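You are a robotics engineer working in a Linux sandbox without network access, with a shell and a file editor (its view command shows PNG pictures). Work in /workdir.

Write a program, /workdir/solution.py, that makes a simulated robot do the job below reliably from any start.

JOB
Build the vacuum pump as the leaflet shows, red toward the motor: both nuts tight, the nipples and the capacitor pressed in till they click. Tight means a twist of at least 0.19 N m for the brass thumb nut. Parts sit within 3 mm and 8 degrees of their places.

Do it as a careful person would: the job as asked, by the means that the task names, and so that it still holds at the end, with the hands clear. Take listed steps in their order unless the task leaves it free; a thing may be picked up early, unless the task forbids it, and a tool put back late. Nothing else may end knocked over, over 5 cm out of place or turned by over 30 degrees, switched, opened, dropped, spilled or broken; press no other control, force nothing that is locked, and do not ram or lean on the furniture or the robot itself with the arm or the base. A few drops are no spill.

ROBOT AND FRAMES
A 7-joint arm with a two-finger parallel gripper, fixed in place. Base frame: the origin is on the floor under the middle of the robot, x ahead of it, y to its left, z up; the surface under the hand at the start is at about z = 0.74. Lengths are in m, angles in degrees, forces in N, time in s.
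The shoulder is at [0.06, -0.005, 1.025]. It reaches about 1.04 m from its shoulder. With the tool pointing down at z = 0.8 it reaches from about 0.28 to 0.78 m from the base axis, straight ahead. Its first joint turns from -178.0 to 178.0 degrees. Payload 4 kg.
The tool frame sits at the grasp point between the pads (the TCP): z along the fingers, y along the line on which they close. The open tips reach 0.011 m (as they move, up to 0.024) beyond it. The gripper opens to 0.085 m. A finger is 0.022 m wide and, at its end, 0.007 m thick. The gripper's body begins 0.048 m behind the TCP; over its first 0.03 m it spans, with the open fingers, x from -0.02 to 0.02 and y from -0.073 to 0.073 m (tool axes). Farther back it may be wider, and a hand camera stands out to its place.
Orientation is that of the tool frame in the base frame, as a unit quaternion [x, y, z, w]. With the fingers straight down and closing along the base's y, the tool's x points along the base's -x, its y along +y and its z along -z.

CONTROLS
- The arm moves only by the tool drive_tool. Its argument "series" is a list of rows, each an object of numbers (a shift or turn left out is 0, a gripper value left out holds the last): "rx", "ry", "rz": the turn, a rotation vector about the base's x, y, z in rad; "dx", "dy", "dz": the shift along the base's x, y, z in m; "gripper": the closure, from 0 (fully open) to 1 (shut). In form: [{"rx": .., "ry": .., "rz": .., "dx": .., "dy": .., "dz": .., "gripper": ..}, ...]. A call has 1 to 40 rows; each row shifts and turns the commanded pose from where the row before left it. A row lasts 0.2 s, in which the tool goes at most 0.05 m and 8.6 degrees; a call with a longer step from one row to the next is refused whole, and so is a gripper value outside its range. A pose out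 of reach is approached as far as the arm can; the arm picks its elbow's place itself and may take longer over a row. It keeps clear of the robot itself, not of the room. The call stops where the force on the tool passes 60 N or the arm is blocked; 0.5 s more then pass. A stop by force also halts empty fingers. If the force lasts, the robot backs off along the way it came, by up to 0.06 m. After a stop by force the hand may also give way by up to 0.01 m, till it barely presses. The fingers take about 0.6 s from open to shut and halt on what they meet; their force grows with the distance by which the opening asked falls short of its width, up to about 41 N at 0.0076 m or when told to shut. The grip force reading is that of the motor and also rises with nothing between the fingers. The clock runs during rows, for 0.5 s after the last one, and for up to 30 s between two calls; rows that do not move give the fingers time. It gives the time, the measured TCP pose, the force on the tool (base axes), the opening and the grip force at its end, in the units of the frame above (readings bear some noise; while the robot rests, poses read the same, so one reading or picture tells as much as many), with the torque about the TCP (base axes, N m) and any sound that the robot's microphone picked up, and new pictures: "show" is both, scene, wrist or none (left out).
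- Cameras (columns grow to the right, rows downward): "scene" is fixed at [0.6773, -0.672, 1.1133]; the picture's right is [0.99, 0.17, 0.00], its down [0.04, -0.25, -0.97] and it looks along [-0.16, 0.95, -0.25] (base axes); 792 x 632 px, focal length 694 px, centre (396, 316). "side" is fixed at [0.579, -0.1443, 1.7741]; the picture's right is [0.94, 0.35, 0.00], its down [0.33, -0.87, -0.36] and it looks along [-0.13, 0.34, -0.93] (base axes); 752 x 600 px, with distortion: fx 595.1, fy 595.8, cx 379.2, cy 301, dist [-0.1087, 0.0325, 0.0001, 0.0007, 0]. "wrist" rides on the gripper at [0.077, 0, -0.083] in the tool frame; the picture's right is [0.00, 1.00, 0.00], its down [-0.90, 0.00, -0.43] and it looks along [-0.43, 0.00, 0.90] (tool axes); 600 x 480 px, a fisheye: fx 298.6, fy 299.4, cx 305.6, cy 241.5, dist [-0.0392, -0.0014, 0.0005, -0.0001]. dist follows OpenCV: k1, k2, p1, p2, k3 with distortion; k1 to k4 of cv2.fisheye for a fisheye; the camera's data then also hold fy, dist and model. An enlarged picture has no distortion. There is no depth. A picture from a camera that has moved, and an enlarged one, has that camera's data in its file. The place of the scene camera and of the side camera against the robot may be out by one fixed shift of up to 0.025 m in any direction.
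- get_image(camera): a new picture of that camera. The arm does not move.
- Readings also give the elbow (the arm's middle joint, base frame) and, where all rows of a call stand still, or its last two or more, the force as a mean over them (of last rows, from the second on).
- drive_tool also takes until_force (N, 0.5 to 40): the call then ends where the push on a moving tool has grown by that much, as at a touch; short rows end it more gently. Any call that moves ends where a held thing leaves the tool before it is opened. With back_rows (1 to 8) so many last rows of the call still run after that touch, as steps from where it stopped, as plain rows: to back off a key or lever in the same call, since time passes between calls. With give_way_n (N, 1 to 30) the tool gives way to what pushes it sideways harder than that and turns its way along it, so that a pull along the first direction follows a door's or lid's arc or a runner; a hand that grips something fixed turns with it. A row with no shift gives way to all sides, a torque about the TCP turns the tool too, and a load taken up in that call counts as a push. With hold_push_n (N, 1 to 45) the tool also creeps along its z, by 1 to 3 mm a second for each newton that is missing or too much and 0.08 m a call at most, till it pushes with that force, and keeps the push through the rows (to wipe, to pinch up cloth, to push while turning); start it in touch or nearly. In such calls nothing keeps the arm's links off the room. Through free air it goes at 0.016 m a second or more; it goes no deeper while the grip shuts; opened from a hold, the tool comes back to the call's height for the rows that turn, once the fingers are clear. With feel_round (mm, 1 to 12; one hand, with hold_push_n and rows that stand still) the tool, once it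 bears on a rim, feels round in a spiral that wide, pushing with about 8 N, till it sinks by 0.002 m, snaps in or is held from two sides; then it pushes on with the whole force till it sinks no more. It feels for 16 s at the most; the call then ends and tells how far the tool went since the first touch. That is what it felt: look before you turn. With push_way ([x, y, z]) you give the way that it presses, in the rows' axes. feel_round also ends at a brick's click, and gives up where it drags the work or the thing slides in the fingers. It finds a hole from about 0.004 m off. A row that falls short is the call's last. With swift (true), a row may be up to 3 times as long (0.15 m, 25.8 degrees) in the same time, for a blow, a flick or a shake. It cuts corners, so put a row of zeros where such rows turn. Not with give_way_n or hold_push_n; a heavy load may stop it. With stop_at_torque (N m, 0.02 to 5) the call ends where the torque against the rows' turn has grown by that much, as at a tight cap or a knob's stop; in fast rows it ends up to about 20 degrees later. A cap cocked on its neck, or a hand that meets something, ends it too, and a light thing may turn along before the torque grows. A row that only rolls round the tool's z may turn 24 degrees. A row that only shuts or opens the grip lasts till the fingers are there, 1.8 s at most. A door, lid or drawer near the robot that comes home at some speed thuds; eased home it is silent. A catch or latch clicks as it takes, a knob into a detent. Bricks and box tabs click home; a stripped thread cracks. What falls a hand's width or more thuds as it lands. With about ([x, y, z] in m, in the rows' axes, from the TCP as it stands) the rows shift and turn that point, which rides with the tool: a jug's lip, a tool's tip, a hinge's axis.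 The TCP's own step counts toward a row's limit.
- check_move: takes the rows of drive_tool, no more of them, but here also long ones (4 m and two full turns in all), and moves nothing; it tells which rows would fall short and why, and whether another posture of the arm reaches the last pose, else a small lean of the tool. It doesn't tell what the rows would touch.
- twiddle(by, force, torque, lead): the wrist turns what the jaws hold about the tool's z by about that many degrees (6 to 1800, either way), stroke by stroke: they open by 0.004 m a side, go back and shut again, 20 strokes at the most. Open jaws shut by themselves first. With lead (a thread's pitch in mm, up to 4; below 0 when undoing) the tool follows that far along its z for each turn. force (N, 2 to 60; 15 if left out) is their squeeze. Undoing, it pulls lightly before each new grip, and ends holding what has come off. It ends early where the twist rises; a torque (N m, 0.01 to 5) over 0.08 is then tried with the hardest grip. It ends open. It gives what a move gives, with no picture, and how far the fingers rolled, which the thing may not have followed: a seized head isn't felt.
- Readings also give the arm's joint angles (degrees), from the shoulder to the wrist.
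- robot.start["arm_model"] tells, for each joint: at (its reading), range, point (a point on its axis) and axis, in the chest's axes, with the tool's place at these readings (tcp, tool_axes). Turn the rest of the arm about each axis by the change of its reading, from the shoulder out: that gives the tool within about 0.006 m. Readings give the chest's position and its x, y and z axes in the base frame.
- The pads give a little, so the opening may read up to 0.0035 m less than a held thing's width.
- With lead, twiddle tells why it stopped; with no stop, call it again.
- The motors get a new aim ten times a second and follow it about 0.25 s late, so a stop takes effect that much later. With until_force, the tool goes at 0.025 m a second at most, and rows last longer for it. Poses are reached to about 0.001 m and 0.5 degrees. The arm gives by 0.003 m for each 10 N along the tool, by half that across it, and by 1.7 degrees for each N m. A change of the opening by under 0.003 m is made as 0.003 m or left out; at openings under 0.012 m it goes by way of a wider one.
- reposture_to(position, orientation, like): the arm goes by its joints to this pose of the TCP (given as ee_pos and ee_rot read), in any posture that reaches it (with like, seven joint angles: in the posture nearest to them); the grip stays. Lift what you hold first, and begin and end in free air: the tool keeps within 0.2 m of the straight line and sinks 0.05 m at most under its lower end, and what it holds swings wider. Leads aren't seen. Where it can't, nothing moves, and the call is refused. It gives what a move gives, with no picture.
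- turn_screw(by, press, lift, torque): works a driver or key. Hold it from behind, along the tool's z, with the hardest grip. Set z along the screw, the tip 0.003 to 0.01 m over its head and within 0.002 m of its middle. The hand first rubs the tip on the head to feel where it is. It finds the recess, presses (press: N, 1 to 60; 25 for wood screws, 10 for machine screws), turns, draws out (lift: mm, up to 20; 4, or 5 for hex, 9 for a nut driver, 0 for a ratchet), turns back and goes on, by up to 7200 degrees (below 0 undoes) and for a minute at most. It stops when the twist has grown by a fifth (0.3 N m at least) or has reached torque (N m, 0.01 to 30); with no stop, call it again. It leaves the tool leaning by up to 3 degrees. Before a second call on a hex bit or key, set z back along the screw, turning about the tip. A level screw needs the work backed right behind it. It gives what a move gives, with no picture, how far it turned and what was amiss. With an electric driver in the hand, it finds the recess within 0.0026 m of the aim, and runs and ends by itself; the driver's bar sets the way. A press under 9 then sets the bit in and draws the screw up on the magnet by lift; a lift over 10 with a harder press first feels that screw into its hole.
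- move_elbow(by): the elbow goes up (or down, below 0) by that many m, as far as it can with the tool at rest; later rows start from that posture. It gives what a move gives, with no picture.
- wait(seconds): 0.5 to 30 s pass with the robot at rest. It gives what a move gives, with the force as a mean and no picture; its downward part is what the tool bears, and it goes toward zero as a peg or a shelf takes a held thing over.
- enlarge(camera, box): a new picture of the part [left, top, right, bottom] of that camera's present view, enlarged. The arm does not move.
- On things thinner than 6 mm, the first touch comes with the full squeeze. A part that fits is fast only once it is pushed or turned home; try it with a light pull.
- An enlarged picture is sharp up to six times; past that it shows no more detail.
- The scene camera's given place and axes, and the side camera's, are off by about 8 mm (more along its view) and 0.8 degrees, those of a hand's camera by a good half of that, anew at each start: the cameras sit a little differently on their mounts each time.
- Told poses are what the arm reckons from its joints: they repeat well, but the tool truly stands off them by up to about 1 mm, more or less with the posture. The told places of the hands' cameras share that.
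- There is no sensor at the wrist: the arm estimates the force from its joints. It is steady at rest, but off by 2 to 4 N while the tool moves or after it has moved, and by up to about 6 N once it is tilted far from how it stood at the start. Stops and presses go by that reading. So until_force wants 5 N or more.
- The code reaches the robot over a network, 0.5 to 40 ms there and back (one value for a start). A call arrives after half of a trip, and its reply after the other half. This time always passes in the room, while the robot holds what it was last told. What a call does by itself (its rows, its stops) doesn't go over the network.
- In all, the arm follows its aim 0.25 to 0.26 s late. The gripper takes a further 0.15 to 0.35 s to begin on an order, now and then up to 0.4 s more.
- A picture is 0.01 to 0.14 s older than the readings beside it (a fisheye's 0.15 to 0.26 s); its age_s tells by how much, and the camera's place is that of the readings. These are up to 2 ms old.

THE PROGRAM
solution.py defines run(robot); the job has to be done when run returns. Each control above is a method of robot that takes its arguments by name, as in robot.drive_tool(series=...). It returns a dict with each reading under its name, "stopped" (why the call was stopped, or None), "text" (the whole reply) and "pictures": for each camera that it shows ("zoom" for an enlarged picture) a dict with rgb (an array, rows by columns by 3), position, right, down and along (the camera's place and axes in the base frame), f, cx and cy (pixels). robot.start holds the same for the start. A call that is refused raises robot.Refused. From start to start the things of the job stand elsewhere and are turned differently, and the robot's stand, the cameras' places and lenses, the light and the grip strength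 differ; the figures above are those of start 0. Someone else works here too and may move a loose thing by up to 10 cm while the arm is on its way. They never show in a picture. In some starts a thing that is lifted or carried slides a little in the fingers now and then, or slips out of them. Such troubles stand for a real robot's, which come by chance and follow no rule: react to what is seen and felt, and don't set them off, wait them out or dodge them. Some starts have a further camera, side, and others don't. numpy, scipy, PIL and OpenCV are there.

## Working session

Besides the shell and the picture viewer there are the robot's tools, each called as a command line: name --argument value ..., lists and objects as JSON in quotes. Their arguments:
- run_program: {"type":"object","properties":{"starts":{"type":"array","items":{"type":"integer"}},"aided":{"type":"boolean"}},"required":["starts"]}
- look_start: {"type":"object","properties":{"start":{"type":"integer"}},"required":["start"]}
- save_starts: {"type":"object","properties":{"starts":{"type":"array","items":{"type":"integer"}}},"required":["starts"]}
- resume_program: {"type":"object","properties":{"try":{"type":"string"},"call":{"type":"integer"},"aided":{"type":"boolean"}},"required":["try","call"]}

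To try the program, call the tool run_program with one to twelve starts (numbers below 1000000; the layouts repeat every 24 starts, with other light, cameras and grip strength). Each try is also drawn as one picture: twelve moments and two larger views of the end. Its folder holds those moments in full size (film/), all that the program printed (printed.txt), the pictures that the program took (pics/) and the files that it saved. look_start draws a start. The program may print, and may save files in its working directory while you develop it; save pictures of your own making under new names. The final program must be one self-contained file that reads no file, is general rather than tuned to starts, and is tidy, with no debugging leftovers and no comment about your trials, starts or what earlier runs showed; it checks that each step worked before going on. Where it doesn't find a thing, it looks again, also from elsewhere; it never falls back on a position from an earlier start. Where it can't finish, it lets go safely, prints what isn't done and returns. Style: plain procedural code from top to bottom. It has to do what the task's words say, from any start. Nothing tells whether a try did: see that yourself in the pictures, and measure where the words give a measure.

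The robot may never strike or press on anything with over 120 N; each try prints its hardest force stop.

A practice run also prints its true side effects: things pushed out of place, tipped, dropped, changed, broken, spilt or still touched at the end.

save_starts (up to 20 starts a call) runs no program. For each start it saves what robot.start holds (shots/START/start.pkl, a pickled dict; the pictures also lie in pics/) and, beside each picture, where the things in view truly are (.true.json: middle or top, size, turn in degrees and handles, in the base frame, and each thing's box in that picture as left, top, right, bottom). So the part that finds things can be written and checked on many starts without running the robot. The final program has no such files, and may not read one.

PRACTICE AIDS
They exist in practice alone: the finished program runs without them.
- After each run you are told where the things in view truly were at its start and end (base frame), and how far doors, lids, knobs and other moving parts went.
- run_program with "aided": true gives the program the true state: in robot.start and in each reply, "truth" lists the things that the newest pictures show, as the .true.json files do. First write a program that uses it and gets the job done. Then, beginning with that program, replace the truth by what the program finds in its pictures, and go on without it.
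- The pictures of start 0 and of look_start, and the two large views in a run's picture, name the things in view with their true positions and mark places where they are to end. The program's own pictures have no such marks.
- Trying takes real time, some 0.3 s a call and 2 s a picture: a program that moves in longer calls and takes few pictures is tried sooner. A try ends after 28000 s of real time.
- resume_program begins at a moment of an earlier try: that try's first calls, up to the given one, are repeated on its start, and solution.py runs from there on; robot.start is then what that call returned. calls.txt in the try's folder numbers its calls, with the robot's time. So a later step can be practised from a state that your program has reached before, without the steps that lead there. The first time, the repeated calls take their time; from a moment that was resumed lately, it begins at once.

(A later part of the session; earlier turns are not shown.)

```bash
cd /workdir && cat src/h_grip.py src/i_build.py
```

```text
# ---------------------------------------------------------------- taking and turning parts

STEEPEST = 58


def gripping(anchor, closing, up, pitch, width):
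    """The tool pose whose pads close on an anchor, and reach just down to it, leaning by pitch."""
    frame = pose_of(anchor, np.c_[np.cross(closing, up), closing, up])
    aside = 9 * np.clip(pitch / 45, -1, 1)
    rise = (11 - abs(aside)) * abs(np.sin(np.radians(pitch)))
    return frame @ shift(z=rise) @ hand_down(0, pitch) @ shift(aside, 0, -tip_reach(width))


def grip_choices(part):
    """All ways to grip a part, as (tool pose, width, cost)."""
    kind, pose = PARTS[part["name"]][0], part["pose"]
    axis, pitches = pose[:3, 2], (0, -8, 8, -15, 15, -25, 25, -35, 35, -45, 45, -55, 55)
    spokes = {way: (pose @ turn("z", way))[:3, 0] for way in ANY_WAY}
    if axis[2] > 0.8 or not part["model"]["round"]:
        return [(gripping(apply(pose, (0, 0, low)), spokes[way], axis, pitch, width), width, 8 * (low - lows[0]))
                for width, lows, ways in GRIPS[kind] for way, pitch, low in product(ways, pitches, lows)]
    width, along = SIDE_GRIPS[kind]
    height, across = part["model"]["height"], unit(np.cross(axis, UP))
    holds = [(spoke, width, along) for spoke in spokes.values()] if axis[2] < -0.9 else [
        (across, width, along), (-across, width, along), (axis, height, height / 2), (-axis, height, height / 2)]
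    choices = []
    for (closing, width, along), pitch, depth in product(holds, pitches, (10, 6.8, 5, 3.5)):
        up = unit(UP - closing * closing[2])
        choices.append((gripping(apply(pose, (0, 0, along)) - depth * up, closing, up, pitch, width), width,
                        30 - 3 * depth + 60 * abs(closing @ axis)))
    return choices


def next_rest(model, in_hand):
    """The tilt at which a part that is held like this is best put down; None if it can go straight in."""
    lean = angle(in_hand[:3, 2], -UP)
    if lean < (10 if model["round"] else 18) and (model["round"] or abs(in_hand[1, 1]) > 0.9):
        return None
    if abs(in_hand[1, 2]) > 0.7:
        return 90
    if lean < STEEPEST + (25 if model["height"] < 1.1 * model["radius"] else 0):
        return max(0, lean - STEEPEST)
    return 90 if lean < 90 + STEEPEST else 180


def things_on_bench(job, without=None):
    return [thing for thing in obstacles(job, without) if thing[0] is not BENCH]


def room_to_grip(job, part, tool, width, gap):
    """How far the hand stays from other things while it comes in and closes; below 0 if it cannot."""
    if any(posture(job, pose) is None for pose in (tool, tool @ shift(z=-40), raised(tool, 40))):
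        return -99
    wide, shut = hand_points(gap), hand_points(width)
    coming = np.vstack([shut] + [wide - back * UP for back in (0, 8, 18, 32)])
    if clearance([job["fixed"][1]], tool, coming) < 0.5:
        return -99
    return clearance(things_on_bench(job, part), tool, coming) - 1


def plan_grip(job, part):
    """The best grip as (tool pose, width, opening on the way in), or None."""
    choices = []
    for tool, width, cost in grip_choices(part):
        in_hand = inverse(tool) @ part["pose"]
        rest, lean = next_rest(part["model"], in_hand), angle(in_hand[:3, 2], -UP)
        slant = angle(tool[:3, 2], -UP)
        cost += 3 * lean if rest is None else 150 + 2 * rest + max(slant, abs(lean - rest))
        cost += abs(wrap(heading(tool[:3, 0]) - heading(tool[:3, 3] - job["shoulder"]))) / 15
        cost += 0 if part["model"]["round"] else 60 * abs(in_hand[1, 0])
        cost += 70 * sum(np.linalg.norm(tool[:3, 3] - other[:3, 3]) < 8 and abs(tool[:3, 1] @ other[:3, 1]) > 0.9
                         and angle(tool[:3, 2], other[:3, 2]) < 5 for other in job["failed grips"])
        choices += [(cost, tool, width, width + 12), (cost + 25, tool, width, width + 6)]
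    best, least = None, np.inf
    for cost, tool, width, gap in sorted(choices, key=lambda choice: choice[0]):
        if cost > least:
            break
        room = room_to_grip(job, part, tool, width, gap)
        cost += 6 * max(0, 4 - room) ** 2
        if room > 0 and cost < least:
            best, least = (tool, width, gap), cost
    return best


def take(job, part, tool, width, gap):
    """Grips a part and lifts it. A last look from just above it corrects the aim."""
    model, in_hand = part["model"], inverse(tool) @ part["pose"]
    open_to(job, gap)
    travel(job, tool @ shift(z=-40))
    view = look(job, middle_of(part), model["radius"] + 8)
    guess = best_of(slide(view, model, part["pose"], 5, 0.3) + [(0, part["pose"])], 1)[0][1]
    pose = fit([view], model, guess, (2, 2, 0.05, 0.05, 0.05, 1), (1, 0.6, 0.4))
    score = make_part(part["name"], pose, edge_support([view], model, pose), [view])["score"]
    log("   hover", score, apply(pose, model["middle"]) - middle_of(part))  # dev
    note("hover", part["name"], [view], pose)  # dev
    if score < 0.5 * part["score"]:
        job["failed grips"].append(tool)
        raise Setback("it is no longer where it was")
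    part["pose"], tool = pose, pose @ inverse(in_hand)
    move(job, tool @ shift(z=-30))
    short = feel_to(job, tool, 9, 5)
    log("   at grip", six(inverse(tool) @ job["tool"]), job["force"])  # dev
    part["in_hand"] = inverse(job["tool"]) @ pose
    part["in_hand"][1, 3] = in_hand[1, 3]
    asked = width - (1.5 if part["name"] == "gasket" else 9)
    if short < 3.5:
        open_to(job, asked)
    log("   gap", job["gap"], width)  # dev
    if not (width + asked) / 2 < job["gap"] < width + 2.5:
        job["failed grips"].append(tool)
        open_to(job, gap)
        move(job, tool @ shift(z=-40))
        raise Setback("the fingers did not get round it")
    forget(job, part)
    job["held"], part["width"], part["least gap"] = part, width, (job["gap"] + asked) / 2
    move(job, raised(tool, 35), step=12)


def look_at_held(job, others=()):
    """Measures how the held part sits in the fingers, in which it may have slid. Gives the picture."""
    part = job["held"]
    model, pose = part["model"], job["tool"] @ part["in_hand"]
    view = look(job, apply(pose, model["middle"]), model["radius"] + 12)
    axes = job["tool"][:3, :3]
    steady = fit([view], model, pose, (0.5, 0.5, 0.02, 0.1, 0.1, 2), (1.2, 0.8, 0.5, 0.3), others, axes)
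    found = [(edge_support([view], model, steady, others) + 0.06, steady)]
    starts = product((0, -3, 3), (0, 3, 7), (0, -10, 10)) if found[0][0] < 0.7 else [(0, 0, 0)]
    frame = pose_of(apply(pose, model["middle"]), axes)
    for x, z, pitch in starts:
        slid = frame @ shift(x, 0, z) @ turn("y", pitch) @ inverse(frame) @ pose
        slid = fit([view], model, slid, (3, 0.5, 3, 2, 8, 3), (2.5, 1.5, 1, 0.6, 0.4, 0.3), others, axes)
        found.append((edge_support([view], model, slid, others), slid))
    for s, p in found[:2] + best_of(found[2:], 1): log("   held", s, six(inverse(frame) @ p @ inverse(pose) @ frame))  # dev
    part["score"], pose = best_of(found, 1)[0]
    if part["score"] > 0.4:
        part["in_hand"] = inverse(job["tool"]) @ pose
    note("held", part["name"], [view], pose)  # dev
    return view


def free_spots(job, part):
    """Places on the board with room for a part and the fingers, the handiest first."""
    things = things_on_bench(job)
    radius, spots = part["model"]["radius"], []
    for x, y in product(range(-380, 320, 20), range(-130, 100, 20)):
        spot = apply(job["pump"], (x, y, 0))
        rails = min(core_distance(rail, np.array([x, y])) for rail in BENCH["shapes"][2:])
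        edge = (BOARD["core"] - np.abs((x, y) - BOARD["at"])).min()
        room = min(clearance(things, pose_of(spot), np.array([[0, 0, 5]])), rails, edge)
        reach = np.linalg.norm((spot - job["shoulder"])[:2])
        way = np.linalg.norm(spot - job["tool"][:3, 3]) + np.hypot(x, y)
        if room > min(radius + 12, 49):
            spots.append((min(room, radius + 40) - max(0, abs(reach - 520) - 80) - way / 8, spot))
    return [spot for _, spot in best_of(spots, 25)]


def plan_put_down(job, part, tilt, spots):
    """The tool pose that puts the held part down at this tilt on one of the spots, or None."""
    model, in_hand = part["model"], part["in_hand"]
    axis = (hand_down(0) @ in_hand)[:3, 2]
    hand = tipping(axis, (turn("z", heading(axis)) @ turn("y", tilt))[:3, 2]) @ hand_down(0)
    middle = apply(hand @ in_hand, model["middle"])
    lowest = min(apply(hand, carried_points(job))[:, 2].min(), apply(hand, hand_points(part["width"]))[:, 2].min() - 0.8)
    hand = shift(-middle[0], -middle[1], -lowest) @ hand
    for spot in spots:
        outward = heading(spot - job["shoulder"])
        tools = [pose_of(spot) @ turn("z", outward + yaw) @ hand for yaw in range(-150, 151, 30)]
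        tools.sort(key=lambda tool: abs(wrap(heading(tool[:3, 0]) - heading(job["tool"][:3, 0])))
                   + (300 if tilt == 90 else 0) * abs(np.cos(np.radians(heading((tool @ in_hand)[:3, 2]) - outward))))
        for tool in tools:
            if (clearance(things_on_bench(job), tool @ in_hand, model_points(model)) > 12
                    and room_to_grip(job, part, tool, part["width"], part["width"] + 12) > 6):
                return tool
    return None


def let_go(job, wider=8):
    part, job["held"] = job["held"], None
    part["pose"] = job["tool"] @ part["in_hand"]
    open_to(job, part["width"] + wider)


def put_down(job):
    """Puts the held part on a free spot of the board, as near to upright as this grip allows."""
    part = job["held"]
    spots = free_spots(job, part)
    for measured in (False, True):
        tool = plan_put_down(job, part, next_rest(part["model"], part["in_hand"]) or 0, spots)
        if tool is None:
            raise Setback("there is no room to put it down")
        travel(job, raised(tool, 25))
        if not measured:
            look_at_held(job)
    feel_to(job, raised(tool, -0.3), 8)
    log("   put down", six(inverse(job["pump"]) @ job["tool"] @ part["in_hand"]), job["force"])  # dev
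    let_go(job, 12)
    job["loose"].append(part)
    move(job, job["aim"] @ shift(z=-40), step=15)


def make_room(job, part):
    """Takes away a neighbour that keeps the fingers from a part."""
    for other in nearest(job["loose"], middle_of(part))[1:5]:
        if clearance([(other["model"], other["pose"])], part["pose"], model_points(part["model"])) < 25:
            other = confirm(job, other, 0.55)
            grip = None if other is None else plan_grip(job, other)
            if other is None or plan_grip(job, part) is not None:
                return
            if grip is not None:
                log(" MAKE ROOM", other["name"])  # dev
                take(job, other, *grip)
                put_down(job)
                return
    raise Setback("the fingers cannot get at it")


def fetch(job, name):
    """Ends with a part of this name in the fingers, held so that it can go in."""
    for _ in range(6):
        part = locate(job, name)
        grip = plan_grip(job, part)
        if grip is None:
            make_room(job, part)
            continue
        log(" take", name, np.round(apply(inverse(job["pump"]), middle_of(part))), "tilt", round(angle(part["pose"][:3, 2], UP)), "slant", round(angle(grip[0][:3, 2], -UP)), grip[1:])  # dev
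        take(job, part, *grip)
        if next_rest(part["model"], part["in_hand"]) is None:
            return part
        put_down(job)
    raise Setback("it could not be set upright")


# ---------------------------------------------------------------- putting parts in

# For each model: the part that takes it; how far above its place its foot enters that part;
# and how far above its place the fingers stop lowering it.
FITS = {"piston": ("body", 18, 7), "diaphragm": ("body", 62, 0), "chamber plate": ("body", 59, 0),
        "valve plate": ("body", 47, 0), "valve": ("valve plate", 6.5, 0), "gasket": ("body", 37, 3),
        "head": ("body", 35, 0), "collar": ("body", 22, 0), "nut": ("body", 13, 5.5), "nipple": ("head", 8, 0),
        "capacitor": ("body", 12.5, 5)}
CLICKING = ("nipple", "capacitor")


def built(job, without=None):
    """The pump as far as it is built, as (model, pose) pairs."""
    return [job["fixed"][0]] + [(part["model"], part["pose"]) for part in job["built"] if part is not without]


def upright_hand(job, name, place):
    """The hand's turn over a place, in the pump's frame: it closes across the row of studs, or beside the motor."""
    hands = [hand_down(yaw) for yaw in ((90, 270) if name == "capacitor" else (0, 180))]
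    outward = heading(apply(job["pump"], place) - job["shoulder"])
    return min(hands, key=lambda hand: abs(wrap(heading((job["pump"] @ hand)[:3, 0]) - outward)))


def tips_over(job, name, place, height, gap):
    """The tool pose that has the fingertips this high over a place."""
    return job["pump"] @ shift(*place) @ shift(z=height + tip_reach(gap)) @ upright_hand(job, name, place)


def seat_of(job, part, place):
    """The tool's pose, as seen from a place, in which the held part sits in that place."""
    yaw = heading((upright_hand(job, part["name"], place) @ part["in_hand"])[:3, 0])
    if not part["model"]["round"]:
        yaw = 0 if part["name"] == "head" else 180 * round(yaw / 180)
    return turn("z", yaw) @ inverse(part["in_hand"])


def sight_place(job, part, place):
    """Measures the held part and its place in the same pictures. Gives the pose of the place."""
    host = FITS[PARTS[part["name"]][0]][0]
    views = [look_at_held(job, built(job)), look(job, apply(job["pump"], (-25, 8, 60)), 105)]
    if part["score"] < 0.4 or angle(part["in_hand"][:3, 2], -UP) > 20:
        raise Setback("it has turned in the fingers")
    held = [(part["model"], job["tool"] @ part["in_hand"])]
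    pump = fit(views, MODELS["body"], job["pump"], (1, 1, 0.3, 0.05, 0.05, 0.1), (2, 1.2, 0.8, 0.5), built(job)[1:] + held)
    log("   pump", edge_support(views, MODELS["body"], pump, built(job)[1:] + held), six(inverse(job["pump"] @ shift(*place)) @ pump @ shift(*place)))  # dev
    note("pump", "body", views, pump, built(job)[1:] + held)  # dev
    if host == "body":
        return pump @ shift(*place)
    host = next(other for other in job["built"] if other["name"] == host)
    pose = fit(views, host["model"], pump @ inverse(job["pump"]) @ host["pose"], (1, 1, 0.05, 0.01, 0.01, 1),
               (1.5, 1, 0.6, 0.4), built(job, host) + held)
    log("   host", edge_support(views, host["model"], pose, built(job, host) + held), six(inverse(pump) @ pose))  # dev
    note("host", host["name"], views, pose, built(job, host) + held)  # dev
    return pose @ shift(*np.subtract(place, dict(STEPS)[host["name"]]))


def settle(job, tool):
    """Comes down onto a pose, again if the arm ends beside it. Gives the shift to add to further aims."""
    trim = np.eye(4)
    move(job, tool, step=4)
    for _ in range(3):
        miss = (tool[:3, 3] - job["tool"][:3, 3]) * (1, 1, 0)
        log("   settle", six(inverse(tool) @ job["tool"]))  # dev
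        if np.linalg.norm(miss) < 0.45:
            break
        trim = pose_of(0.8 * miss) @ trim
        move(job, raised(trim @ tool, 4), trim @ tool, step=4)
    return trim


def lower_in(job, part, place):
    """Lowers the held part into its place. Where it catches, it is lifted and aimed anew."""
    _, entry, rest = FITS[PARTS[part["name"]][0]]
    for aside in [(0, 0), (0, 0), (0.8, 0), (-0.8, 0), (0, 0.8), (0, -0.8)]:
        travel(job, raised(job["pump"] @ shift(*place) @ seat_of(job, part, place), entry + 10))
        goal = sight_place(job, part, place) @ shift(*aside)
        seat = goal @ seat_of(job, part, place)
        seat = settle(job, raised(seat, entry + 2)) @ seat
        for force in (7, 8):
            short = feel_to(job, raised(seat, rest - 0.5), force)
            log("   down", six(inverse(goal) @ job["tool"] @ part["in_hand"])[:3], job["force"])  # dev
            if short < 3.5:
                return
        move(job, raised(seat, entry + 10), step=8)
    raise Setback("it does not go in")


def press_home(job):
    """Pushes along the fingers, harder each time, until a click is heard."""
    for push in (24, 35, 45):
        if not job["clicked"]:
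            call(job, "drive_tool", series=[{}] * 5, hold_push_n=push)
            log("   press", push, job["tool"][2, 3] - job["pump"][2, 3], job["force"], job["clicked"])  # dev
    call(job, "drive_tool", series=[{}] * 3, hold_push_n=6)
    job["aim"] = job["tool"]


def put_in(job, part, place):
    """Puts the held part into its place and lets go of it."""
    lower_in(job, part, place)
    if PARTS[part["name"]][0] in CLICKING:
        press_home(job)
    let_go(job)
    move(job, raised(job["aim"], 30), step=10)


def inspect(job, name, place):
    """The part that stands in a place, with its height over that place; None if none shows there."""
    model, others, goal = model_of(name), built(job), job["pump"] @ shift(*place)
    entry = FITS[PARTS[name][0]][1]
    travel(job, tips_over(job, name, place, max(model["height"], entry) + 25, job["gap"]))
    view = look(job, apply(goal, model["middle"]), model["radius"] + 18)
    poses = [fit([view], model, raised(goal, z), (0.15, 0.15, 2, 0.3, 0.3, 1), (1.5, 1, 0.6, 0.4), others)
             for z in np.arange(0, min(entry, 12), 2.5)]
    support, pose = best_of([(edge_support([view], model, pose, others), pose) for pose in poses], 1)[0]
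    part = dict(make_part(name, pose, support, [view]), height=pose[2, 3] - goal[2, 3])
    log("   inspect", support, part["score"], six(inverse(goal) @ pose))  # dev
    note("seated", name, [view], pose, others)  # dev
    return part if part["score"] > 0.5 else None


def press_on(job, part, place):
    """Pushes a part down with the fingertips."""
    name, model = part["name"], part["model"]
    gap = 40 if not model["round"] else 8 if name == "collar" else 0
    open_to(job, gap)
    move(job, tips_over(job, name, place, part["height"] + model["height"] + 5, gap), step=15)
    feel_to(job, tips_over(job, name, place, model["height"] - 6 if model["round"] else 0, gap), 10)
    log("   pressed", job["tool"][2, 3] - tips_over(job, name, place, model["height"], gap)[2, 3], job["force"])  # dev
    if PARTS[name][0] in CLICKING:
        press_home(job)
    move(job, raised(job["aim"], 25), step=10)
    open_to(job, 40)


def tighten(job, part, place):
    """Runs a nut down its stud until the wrist feels a twist that is well over the one asked for."""
    open_to(job, 36)
    tool = tips_over(job, "nut", place, part["height"] + 6, 24.5)
    tight, rolled = False, 0
    if feel_to(job, settle(job, raised(tool, 14)) @ tool, 9, 5) < 3.5:
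        for _ in range(6):
            free = 360 * (part["height"] + 1.5) - rolled
            reply = call(job, "twiddle", by=float(np.clip(free, 300, 1800)), lead=1.0, torque=0.4 if free > -300 else 0.33)
            tight, rolled = "torque" in str(reply["stopped"]), rolled + reply["fingers rolled"]
            log("   twiddle", rolled, reply["stopped"], job["tool"][2, 3] - tool[2, 3], job["force"])  # dev
            if reply["stopped"]:
                break
            if SKIP_NUTS: tight = True; break  # dev
        job["aim"] = job["tool"]
    move(job, raised(job["aim"], 30), step=10)
    if not tight:
        raise Setback("it does not get tight")


def make_fast(job, part, place):
    """Brings a part that stands in its place all the way home, and checks it."""
    name = part["name"]
    unclicked = PARTS[name][0] in CLICKING and not job["clicked"]
    if name == "nut":
        if SKIP_NUTS: job["built"].append(part); return  # dev
        tighten(job, part, place)
        part = inspect(job, name, place)
    elif unclicked or name == "piston" or part["height"] > 2.5:
        press_on(job, part, place)
        part = inspect(job, name, place)
    if part is None:
        raise Setback("it has left its place")
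    if not job["clicked"] and (unclicked or part["height"] > 3):
        job["loose"] += [] if name == "nut" else [part]
        raise Setback("it does not go home")
    part["pose"] = shift(*part["pose"][:2, 3], job["pump"][2, 3] + place[2]) @ turn("z", heading(part["pose"][:3, 0]))
    job["built"].append(part)


def recover(job, name, place):
    """After a setback: empties the hand and looks for what it has lost. Gives the part if it stands in its place."""
    if job["held"] is not None:
        put_down(job)
    if name not in missing(job):
        return None
    below = job["tool"][:3, 3]
    move(job, raised(job["aim"], 30), until_force=15)
    open_to(job, 60)
    part = inspect(job, name, place) if np.linalg.norm((below - apply(job["pump"], place))[:2]) < 30 else None
    if part is None:
        look_round(job, below)
    return part


def build_step(job, name, place):
    """One step of the leaflet, tried again after each setback."""
    job["clicked"] = False
    for attempt in range(8):
        try:
            part = recover(job, name, place) if attempt else None
            if part is None:
                put_in(job, fetch(job, name), place)
                part = inspect(job, name, place)
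            if part is None:
                raise Setback("it does not show in its place")
            make_fast(job, part, place)
            return
        except Setback as setback:
            log(" SETBACK", name, setback)  # dev
            dump(job, "setback%d_%d" % (len(job["built"]), attempt))  # dev
            print(f"{name}: {setback}")
    raise Setback(f"the {name} could not be fitted")


def stand_clear(job):
    """Sets down what the hand still holds and takes the hand up, away from the pump."""
    for _ in range(3):
        try:
            if job["held"] is not None:
                put_down(job)
            travel(job, ready_pose(job))
            return
        except Setback as setback:
            print(f"Clearing the hand: {setback}")


def run(robot):
    job = start_job(robot)
    try:
        find_bench(job)
        log(six(job["pump"]), six(job["mount"]), six(inverse(job["pump"]) @ job["fixed"][2][1]))  # dev
        for name, place in STEPS:
            dump(job, "job%d" % len(job["built"])); log("STEP", len(job["built"]), name)  # dev
            build_step(job, name, place)
    except Setback as setback:
        print(f"Stopped: {setback}.")
    stand_clear(job)
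    left = [name for name, _ in STEPS[len(job["built"]):]]
    print("Not done: " + ", ".join(left) if left else "The pump is built.")
```

```bash
cd /workdir && cat dev/log.py dev/lib.py dev/emb.py dev/x_base.py dev/mk.sh dev/ev.sh dev/show.sh dev/notes.py dev/vs.py dev/rep.py; cat /tmp/w/det.py; ls runs | tail -40; nproc
```

```text
# ======== dev logging
import pickle,time,os,sys,traceback
np.set_printoptions(suppress=True,linewidth=250,legacy='1.25')
_mv=make_view; _N=[0]; _T0=time.time(); _C0=time.process_time(); _CL=[0]; _J=[0]; SKIP_NUTS=False
def six(T): return np.round(np.r_[T[:3,3],np.degrees(Rotation.from_matrix(T[:3,:3]).as_rotvec())],2)
_print=print
def log(*a):
    with open('log.txt','a') as f: _print('[%.0f c%.0f v%d]'%(_CL[0],time.process_time()-_C0,_N[0]),*[np.round(x,2) if isinstance(x,(float,np.floating,np.ndarray)) else x for x in a],file=f)
def print(*a): log('PRINT',*a)
def make_view(picture,tool,gap,mount):
    v=_mv(picture,tool,gap,mount)
    _N[0]+=1; v['id']=_N[0]
    os.makedirs('v',exist_ok=True)
    p={k:x for k,x in picture.items() if k!='rgb'}; p['png']=cv2.imencode('.png',np.asarray(picture['rgb']),[cv2.IMWRITE_PNG_COMPRESSION,1])[1]
    p['joints']=_J[0]
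    pickle.dump((p,tool,gap,mount),open('v/%03d.pkl'%_N[0],'wb'))
    return v
_kr=keep_readings
def keep_readings(job,reply):
    _kr(job,reply); _CL[0]=reply['clock']; _J[0]=job['joints']
    if (reply.get('stopped') and 'as much as was asked' not in reply['stopped']) or reply.get('heard'): log('  STOP',reply.get('stopped'),'|',reply.get('heard'),job['force'])
    with open('replies.txt','a') as f: _print(reply.get('text'),'\n',file=f)
def dump(job,name):
    for p in job['loose']+job['built']+[job['held'] or {}]: p.pop('views',0)
    pickle.dump({k:v for k,v in job.items() if k not in('robot','lens')},open(name+'.pkl','wb'))
_NOTES=[]
def note(tag,name,views,pose,others=()):
    key=lambda m:[k for k in MODELS if MODELS[k] is m][0]
    _NOTES.append((tag,name,[v['id'] for v in views],pose.copy(),[(key(m),p) for m,p in others])); pickle.dump(_NOTES,open('notes.pkl','wb'))
_run=run
def run(robot):
    try: _run(robot)
    except Exception: log('CRASH',traceback.format_exc())
    log('END real %.0f'%(time.time()-_T0))
import glob,json,os,sys,time,pickle
from PIL import Image
for _f in sorted(glob.glob('/workdir/src/*.py')): exec(compile(open(_f).read(),_f,'exec'))
sys.path.insert(0,'/workdir/dev')
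from sheet import sheet
CAM0=pose_of((76.4,0.9,-83),np.c_[[0,1,0],[-.9026,0,-.4305],[-.4305,0,.9026]])
def load_raw(png,mount=np.eye(4),tool=None,gap=85):
    j=json.load(open(png[:-4]+'.json')); j['rgb']=np.array(Image.open(png).convert('RGB'))
    if tool is None: tool=pose_of(1000*np.array(j['position']),np.c_[j['right'],j['down'],j['along']])@inverse(CAM0)
    return make_view(j,tool,gap,mount)
def overlay(view,items,scale=1,others=(),gain=1.0):
    im=np.clip(view['rgb']*gain,0,255).astype(np.uint8)
    if scale!=1: im=cv2.resize(im,None,fx=scale,fy=scale,interpolation=cv2.INTER_CUBIC)
    im=np.ascontiguousarray(im)
    for model,pose in items:
        p,t,n=edges_in_view(view,model,pose,others)
        for u in (project(view,apply(pose,p))+.5)*scale-.5:
            cv2.circle(im,(int(u[0]*16),int(u[1]*16)),14,(0,255,0),-1,cv2.LINE_AA,4)
    return im
def six(T): return np.round(np.r_[T[:3,3],np.degrees(Rotation.from_matrix(T[:3,:3]).as_rotvec())],2)
np.set_printoptions(suppress=True,linewidth=160)
def ring_report(pairs,model,reach=.8,xy=False):
    acc={}
    for view,pose in pairs:
        p,t,n=edges_in_view(view,model,pose)
        px,nr=edge_pixels(view,pose,p,t); span=max(3,reach/mm_per_pixel(view,pose[:3,3]))
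        pl,w=find_steps(view,px,nr,span); R=pixel_rates(view,apply(pose,p),nr,pose)[:,:3]
        for k in np.unique(n):
            m=n==k; sh=model['shapes'][k//100]; F=np.eye(4) if sh['frame'] is None else sh['frame']
            l=apply(inverse(F),p[m]); d=l[:,:2]-sh['at']; o=unit(np.c_[d-np.clip(d,-sh['core'],sh['core']),np.zeros(m.sum())])
            r=R[m]@F[:3,:3]
            acc.setdefault(k,[]).append((np.c_[(r*o).sum(1),r[:,2],r[:,0],r[:,1]],pl[m],w[m],np.full(m.sum(),span)))
    for k,v in sorted(acc.items()):
        J,pl,w,sp=map(np.concatenate,zip(*v))
        c=solve_steps(J,pl,w,sp,np.array([.1,.1]+[.1 if xy else 1e6]*2),np.zeros(4))
        off,wt=nearest_steps(pl,w,J@c,2.0)
        pr=model['shapes'][k//100]['profile'][k%50]
        print('  %4d n=%4d r %.2f->%.2f z %.2f->%.2f'%(k,len(J),pr[0],pr[0]+c[0],pr[1],pr[1]+c[1]),np.round(c[2:],2) if xy else '','support %.2f'%wt.mean())
def load(run,i,mount=None):
    d=glob.glob('/workdir/runs/%03d_*'%run)[0] if isinstance(run,int) else run
    p,tool,gap,m=pickle.load(open(d+'/v/%03d.pkl'%i,'rb')); p['rgb']=cv2.imdecode(p['png'],1)
    return dict(make_view(p,tool,gap,m if mount is None else mount),joints=p.get('joints'),id=i)
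def outline_all(model,eye):
    global inside
    keep=inside; inside=lambda s,p,m=0: np.zeros(p.shape[:-1],bool)
    try: return outline(model,eye)
    finally: inside=keep
def shape_fit(build,par,groups,reaches=(2,1.5,1,.7,.5,.5),vs=(.4,.1),slack=(3,3,3,.2,.2,3),mount=None,ps=3):
    """groups: list of [views,pose]"""
    keys=list(par); nv=sum(len(g[0]) for g in groups); K=len(keys); G=len(groups)
    N=K+6+6*G+6*nv; D=np.zeros((nv,6))
    st=np.r_[[1/ps**2]*K,[1/25]*3+[3000]*3 if mount is not None else [1e12]*6,np.tile(1/np.r_[slack[:3],np.radians(slack[3:])]**2,G),np.tile(30/np.r_[[vs[0]]*3,[np.radians(vs[1])]*3]**2,nv)]
    for reach in reaches:
        M=build(**par); Ms=[build(**{**par,k:par[k]+1e-5}) for k in keys]; found=[]; j=0
        for gi,(V,P0) in enumerate(groups):
          fr=pose_of(apply(P0,M['middle']))
          for v in V:
            P=fr@twist(D[j])@inverse(fr)@P0
            eye=apply(inverse(P),v['camera'][:3,3]); pa,ta,na=outline_all(M,eye); pv,_,_=edges_in_view(v,M,P)
            S={tuple(x) for x in pv}; m=np.array([tuple(x) in S for x in pa])
            px,nr=edge_pixels(v,P,pa[m],ta[m]); span=max(3,reach/mm_per_pixel(v,fr[:3,3]))
            J=np.zeros((m.sum(),N))
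            for k,Mk in enumerate(Ms):
                pk=outline_all(Mk,eye)[0]
                if len(pk)==len(pa): J[:,k]=((project(v,apply(P,pk[m]))-px)*nr).sum(1)/1e-5
            R=pixel_rates(v,apply(P,pa[m]),nr,fr)
            J[:,K:K+6]=-pixel_rates(v,apply(P,pa[m]),nr,v['tool'])
            J[:,K+6+6*gi:K+12+6*gi]=R; J[:,K+6+6*G+6*j:K+12+6*G+6*j]=R
            found.append((J,*find_steps(v,px,nr,span),np.full(m.sum(),span))); j+=1
        c=solve_steps(*map(np.concatenate,zip(*found)),st,np.r_[np.zeros(K+6+6*G),D.ravel()])
        for k,key in enumerate(keys): par[key]+=c[k]
        D+=c[K+6+6*G:].reshape(-1,6)
        for gi,g in enumerate(groups):
            fr=pose_of(apply(g[1],M['middle'])); g[1]=fr@twist(c[K+6+6*gi:K+12+6*gi])@inverse(fr)@g[1]
        if mount is not None:
            mount=twist(c[K:K+6])@mount
            for g in groups:
                for v in g[0]: v['camera']=v['tool']@mount@inverse(v['tool'])@v['told']
    print({k:round(float(x),2) for k,x in par.items()},[six(g[1]) for g in groups],'viewdev',np.round(D[:,:3].std(0),2))
    return build(**par),mount,D
SHORT={'pump gasket':'gasket','pump head':'head','steel collar':'collar','brass thumb nut':'nut','red hose nipple':'red nipple','blue hose nipple':'blue nipple','motor capacitor':'capacitor','pump body':'body'}
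def truth(s):
    T={}
    for f in glob.glob('/workdir/shots/%d/pics/000_*.true.json'%(s%24)):
        for t in json.load(open(f))['things']: T[(SHORT.get(t['name'],t['name']),tuple(t['centre']))]=t
    return [(k[0],1000*np.array(k[1]),t) for k,t in T.items()]
def crop(view,model,pose,size=300,others=(),draw=True,gain=1.0,margin=1.35):
    c=project(view,apply(pose,model['middle'])); h=model['radius']*margin/mm_per_pixel(view,pose[:3,3]); k=size/2/h
    v=dict(view,f=view['f']*k,centre=(view['centre']-c)*k+size/2)
    v['rgb']=cv2.warpAffine(view['rgb'],np.array([[k,0,size/2-c[0]*k],[0,k,size/2-c[1]*k]]),(size,size),flags=cv2.INTER_CUBIC)
    return overlay(v,[(model,pose)] if draw else [],1,others,gain)
log=lambda *a: print(*[np.round(x,2) if isinstance(x,(float,np.floating,np.ndarray)) else x for x in a])
note=lambda *a: None
# usage: emb.py job.pkl body.py [skip]  -> solution.py with the job state embedded
import sys,glob,pickle,base64,zlib,numpy as np
j=pickle.load(open(sys.argv[1],'rb'))
def strip(p): return p and {k:(v.tolist() if isinstance(v,np.ndarray) else v) for k,v in p.items() if k not in('model','views')}
s={'mount':j['mount'].tolist(),'pump':j['pump'].tolist(),'leaf':j['fixed'][2][1].tolist(),'loose':[strip(p) for p in j['loose']],'built':[strip(p) for p in j['built']],'held':strip(j['held'])}
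src=''.join(open(f).read() for f in sorted(glob.glob('/workdir/src/*.py')))+open('/workdir/dev/log.py').read()
src+='''
import base64,zlib
def old_job(robot):
    s=pickle.loads(zlib.decompress(base64.b64decode(%r)))
    st=dict(robot.start); st.update(robot.wait(seconds=.5)); st['pictures']=robot.get_image(camera='wrist')['pictures']; st['arm_model']=s['arm']
    class R: start=st
    job=start_job(R); job['robot']=robot; job['mount']=np.array(s['mount']); set_pump(job,np.array(s['pump'])); job['fixed'].append((LEAFLET,np.array(s['leaf'])))
    mk=lambda p: p and dict({k:(np.array(v) if k in('pose','in_hand') else v) for k,v in p.items()},model=model_of(p['name']))
    job['loose']=[mk(p) for p in s['loose']]; job['built']=[mk(p) for p in s['built']]; job['held']=mk(s['held'])
    return job
def finish(job):
    for name,place in STEPS[len(job['built']):]:
        dump(job,'job%%d'%%len(job['built'])); log('STEP',len(job['built']),name); build_step(job,name,place)
def run(robot):
    try: body(old_job(robot))
    except Exception: log('CRASH',traceback.format_exc())
    log('END real %%.0f'%%(time.time()-_T0))
'''%base64.b64encode(zlib.compress(pickle.dumps(dict(s,arm={'point':(j['arm']['point']/1000).tolist(),'axis':j['arm']['axis'].tolist(),'at':j['arm']['at'].tolist(),'range':j['arm']['range'].tolist(),'tcp':(j['arm']['tool'][:3,3]/1000).tolist(),'tool_axes':j['arm']['tool'][:3,:3].T.tolist()}))))
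src+=open(sys.argv[2]).read()+('\nSKIP_NUTS=True\n' if len(sys.argv)>3 else '')
open('/workdir/solution.py','w').write(src)
import numpy as np, time, pickle, os
from scipy.spatial.transform import Rotation as Rot
S={}
def note(r):
    if 'ee_pos' in r: S['r']=r
    return r
def pose():
    r=S['r']; return np.array(r['ee_pos']),Rot.from_quat(r['ee_rot']).as_matrix()
def down(yaw,tilt=0):
    a=np.radians(yaw); x=np.array([np.cos(a),np.sin(a),0]); z=np.array([0,0,-1.]); 
    return np.c_[x,np.cross(z,x),z]@Rot.from_euler('y',tilt,degrees=True).as_matrix()
def go(robot,p,R,g=None,step=.04,**k):
    p0,R0=pose(); d=np.array(p)-p0; w=Rot.from_matrix(R@R0.T).as_rotvec()
    n=int(max(1,np.ceil(np.linalg.norm(d)/step),np.ceil(np.linalg.norm(w)/.14)))
    row=dict(zip(['dx','dy','dz','rx','ry','rz'],map(float,np.r_[d,w]/n)))
    if g is not None: row['gripper']=g
    r=note(robot.drive_tool(series=[row]*n,**k))
    p1,R1=pose()
    print('go',np.round((p1-p)*1000,2),np.round(np.degrees(Rot.from_matrix(R1@R.T).as_rotvec()),2),r['stopped'],r['joint angles'],r['ft_force'],r['clock'])
    return r
cd /workdir; cat src/*.py dev/log.py > solution.py; [ "$1" = skip ] && echo 'SKIP_NUTS=True' >> solution.py; python3 -c "import solution"; python3 -m pyflakes solution.py 2>/dev/null | head
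for d in /workdir/runs/$1; do echo "== $(basename $d)"; sh /workdir/dev/show.sh $(basename $d) | grep -E "SETBACK|STOP|UNWIND|OFF|ROUND|SURVEY|MAKE|CRASH|END|PRINT (Stop|Not|The|Clear)|Error|line [0-9]${2:+|$2}" | grep -v 'None | snap' | sed 's/\(SURVEY [^]]*]\).*/\1/' | cut -c1-${W:-170}; done
cat /workdir/runs/$1/log.txt | sed 's/  */ /g; s/; the commanded pose now lies.*got//; s/stopped in row//; s/the force on the tool changed by as much as was asked/force/; s/ c[0-9]* v/ v/; s/\[ /[/g; s/ \]/]/g'
exec(open('/workdir/dev/lib.py').read())
# usage: notes.py run regex [size cols] ; draws noted fits
import re
d=glob.glob('/workdir/runs/'+sys.argv[1])[0]; size=int(sys.argv[3]) if len(sys.argv)>3 else 400; cols=int(sys.argv[4]) if len(sys.argv)>4 else 4
ims=[]
for tag,name,ids,pose,others in pickle.load(open(d+'/notes.pkl','rb')):
    for i in ids:
        if re.search(sys.argv[2],'%s %s v%d.'%(tag,name,i)):
            v=load(d,i); m=MODELS[PARTS[name][0] if name in PARTS else name]; o=[(MODELS[k],p) for k,p in others]
            im=overlay(v,[(m,pose)],1,o) if tag in('pump','host') else crop(v,m,pose,size,o,margin=1.1 if m['radius']>30 else 1.5)
            cv2.putText(im,'%s %s %d'%(tag,name,i),(3,14),0,.5,(0,255,255)); ims.append(im)
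sheet(ims[:30],'/tmp/w/a.png',cols,size)
exec(open('/workdir/dev/lib.py').read())
# usage: vs.py run size cols ids...
d=glob.glob('/workdir/runs/'+sys.argv[1])[0]; ims=[]
for i in map(int,sys.argv[4:]):
    v=load(d,i); im=overlay(v,[],gain=min(2.5,130/np.median(v['rgb']))); cv2.putText(im,str(i),(3,24),0,.9,(0,255,255),2); ims.append(im)
sheet(ims,'/tmp/w/a.png',int(sys.argv[3]),int(sys.argv[2]))
import sys,glob,re
# usage: rep.py run t0 t1
for b in open(glob.glob('/workdir/runs/'+sys.argv[1])[0]+'/replies.txt').read().split('\n\n'):
    m=re.search(r'clock: ([\d.]+)',b)
    if m and float(sys.argv[2])<=float(m.group(1))<=float(sys.argv[3]):
        print(' '.join(l for l in b.split('\n') if not re.match('ee_rot|chest|elbow|mean force'+('' if len(sys.argv)>4 else '|joint'),l)).replace('finger_','').replace('clock: ','').replace('ee_pos: ','').replace('ft_','').replace(', ',' '))
exec(open('/workdir/dev/lib.py').read())
for s in map(int,sys.argv[1:]):
    d='/workdir/runs/010_start%d'%s
    P,m,n=pickle.load(open(d+'/cal.pkl','rb')); job=pickle.load(open(d+'/job.pkl','rb')); job['false finds']=[]; job['failed grips']=[]
    V=[load(d,n+k,m) for k in range(1,13)]
    t=time.time(); search(job,V); print('start',s,round(time.time()-t,1),missing(job))
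    T=truth(s); o=[]
    for name,_ in STEPS:
        f=[f for f in job['loose'] if f['name']==name]
        if not f: continue
        f=f[0]; e=min(((np.linalg.norm(middle_of(f)-c),nm,tt['tilt']) for nm,c,tt in T))
        t=time.time(); g=plan_grip(job,f); t=time.time()-t; forget(job,f)
        o.append('%s %.2f t%d/%d %s %s%s'%(name[:7],f['score'],angle(f['pose'][:3,2],UP),e[2],'%.1f'%e[0] if e[1]==name else 'WRONG', 'NOGRIP' if g is None else 's%d w%d+%d %s'%(angle(g[0][:3,2],-UP),g[1],g[2]-g[1],next_rest(f['model'],inverse(g[0])@f['pose'])),' %.0fs'%t if t>1 else ''))
    print(' | '.join(o).replace(' s0','').replace(' None','').replace(' t0/0','').replace('+12',''))
002_start0
003_start4
004_start4
005_start4
006_start4
007_start7
007_start8
008_start0
008_start1
008_start10
008_start11
008_start2
008_start3
008_start4
008_start5
008_start6
008_start7
008_start8
008_start9
009_start2
010_start1
010_start11
010_start2
010_start5
010_start6
010_start8
010_start9
011_start4
012_start4
013_start4
014_start4
015_start0
015_start1
015_start2
015_start3
016_start1
017_start1
018_start1
019_start1
2
```

```bash
cd /workdir && grep -h -m2 -i "out of reach" runs/015_start*/replies.txt | head -3; sh dev/ev.sh '015_start3' 'take|close'|tail -32; python3 dev/vs.py 015_start3 520 2 79 80
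```

```text
out of reach, approached as far as the arm can: row 1
out of reach, approached as far as the arm can: row 1
out of reach, approached as far as the arm can: row 1
[862 v214] close collar [(0.28, 84), (0.22, 33), (0.15, 90)]
[870 v216] ROUND []
[878 v218] close collar [(0.15, 90), (0.15, 21), (0.16, 93)]
[885 v220] ROUND ['collar']
[906 v232] SURVEY []
[920 v234] close collar [(0.12, 26), (0.29, 12), (0.52, 94)]
[920 v234] SETBACK collar the fingers cannot get at it
[933 v236] close collar [(0.12, 90), (0.32, 17), (0.28, 90)]
[936 v236] OFF [2.21 -0.24 -2.22 -0.06 0.11 -0.06] [-2.6 20. -18.1 95.8 3.5 50.4 11.4]
[941 v238] ROUND ['collar']
[964 v250] SURVEY []
[978 v252] close collar [(0.19, 0), (0.32, 17), (0.69, 89)]
[978 v252] SETBACK collar the fingers cannot get at it
[994 v254] close collar [(0.44, 94), (0.52, 28), (0.2, 90)]
[1002 v256] ROUND ['collar']
[1022 v268] SURVEY []
[1040 v270] close collar [(0.43, 94), (0.2, 17), (0.44, 90)]
[1049 v271] OFF [0.75 57.15 1.42 -1.6 -4.96 -0.26] [61.9 -12.3 -30.2 133.8 -0.1 37.7 -13.4]
[1050 v271] OFF [0.75 57.15 1.42 -1.6 -4.96 -0.26] [61.9 -12.3 -30.2 133.8 -0.1 37.7 -13.4]
[1052 v271] OFF [0.75 57.15 1.42 -1.6 -4.96 -0.26] [61.9 -12.3 -30.2 133.8 -0.1 37.7 -13.4]
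[1052 v271] SETBACK collar the arm did not get there
[1061 v272] OFF [17.8 86.6 4.33 -0.31 -3.88 -0.18] [69.3 -14.4 -23.1 129.8 -6.2 52.5 2.]
[1062 v272] OFF [17.77 87. 4.42 -0.32 -3.89 -0.1] [69.4 -14.4 -22.9 129.8 -6.3 52.5 2.3]
[1062 v272] OFF [17.77 87. 4.42 -0.32 -3.89 -0.1] [69.4 -14.4 -22.9 129.8 -6.3 52.5 2.3]
[1062 v272] SETBACK collar the arm did not get there
[1071 v273] OFF [19.36 121.32 5.16 0.15 -5.23 0.2] [70. -19.8 -15.8 133. -8.9 56.9 16.2]
[1071 v273] OFF [19.21 121.71 5.12 0.15 -5.23 0.2] [70. -19.8 -15.7 133. -8.9 56.9 16.3]
[1072 v273] OFF [19.21 121.71 5.12 0.15 -5.23 0.2] [70. -19.7 -15.7 133. -8.9 56.9 16.3]
[1072 v273] SETBACK collar the arm did not get there
[1072 v273] PRINT Stopped: the collar could not be fitted.
[1076 v273] PRINT Not done: collar, nut, nut, red nipple, blue nipple, capacitor
[1076 v273] END real 967
```

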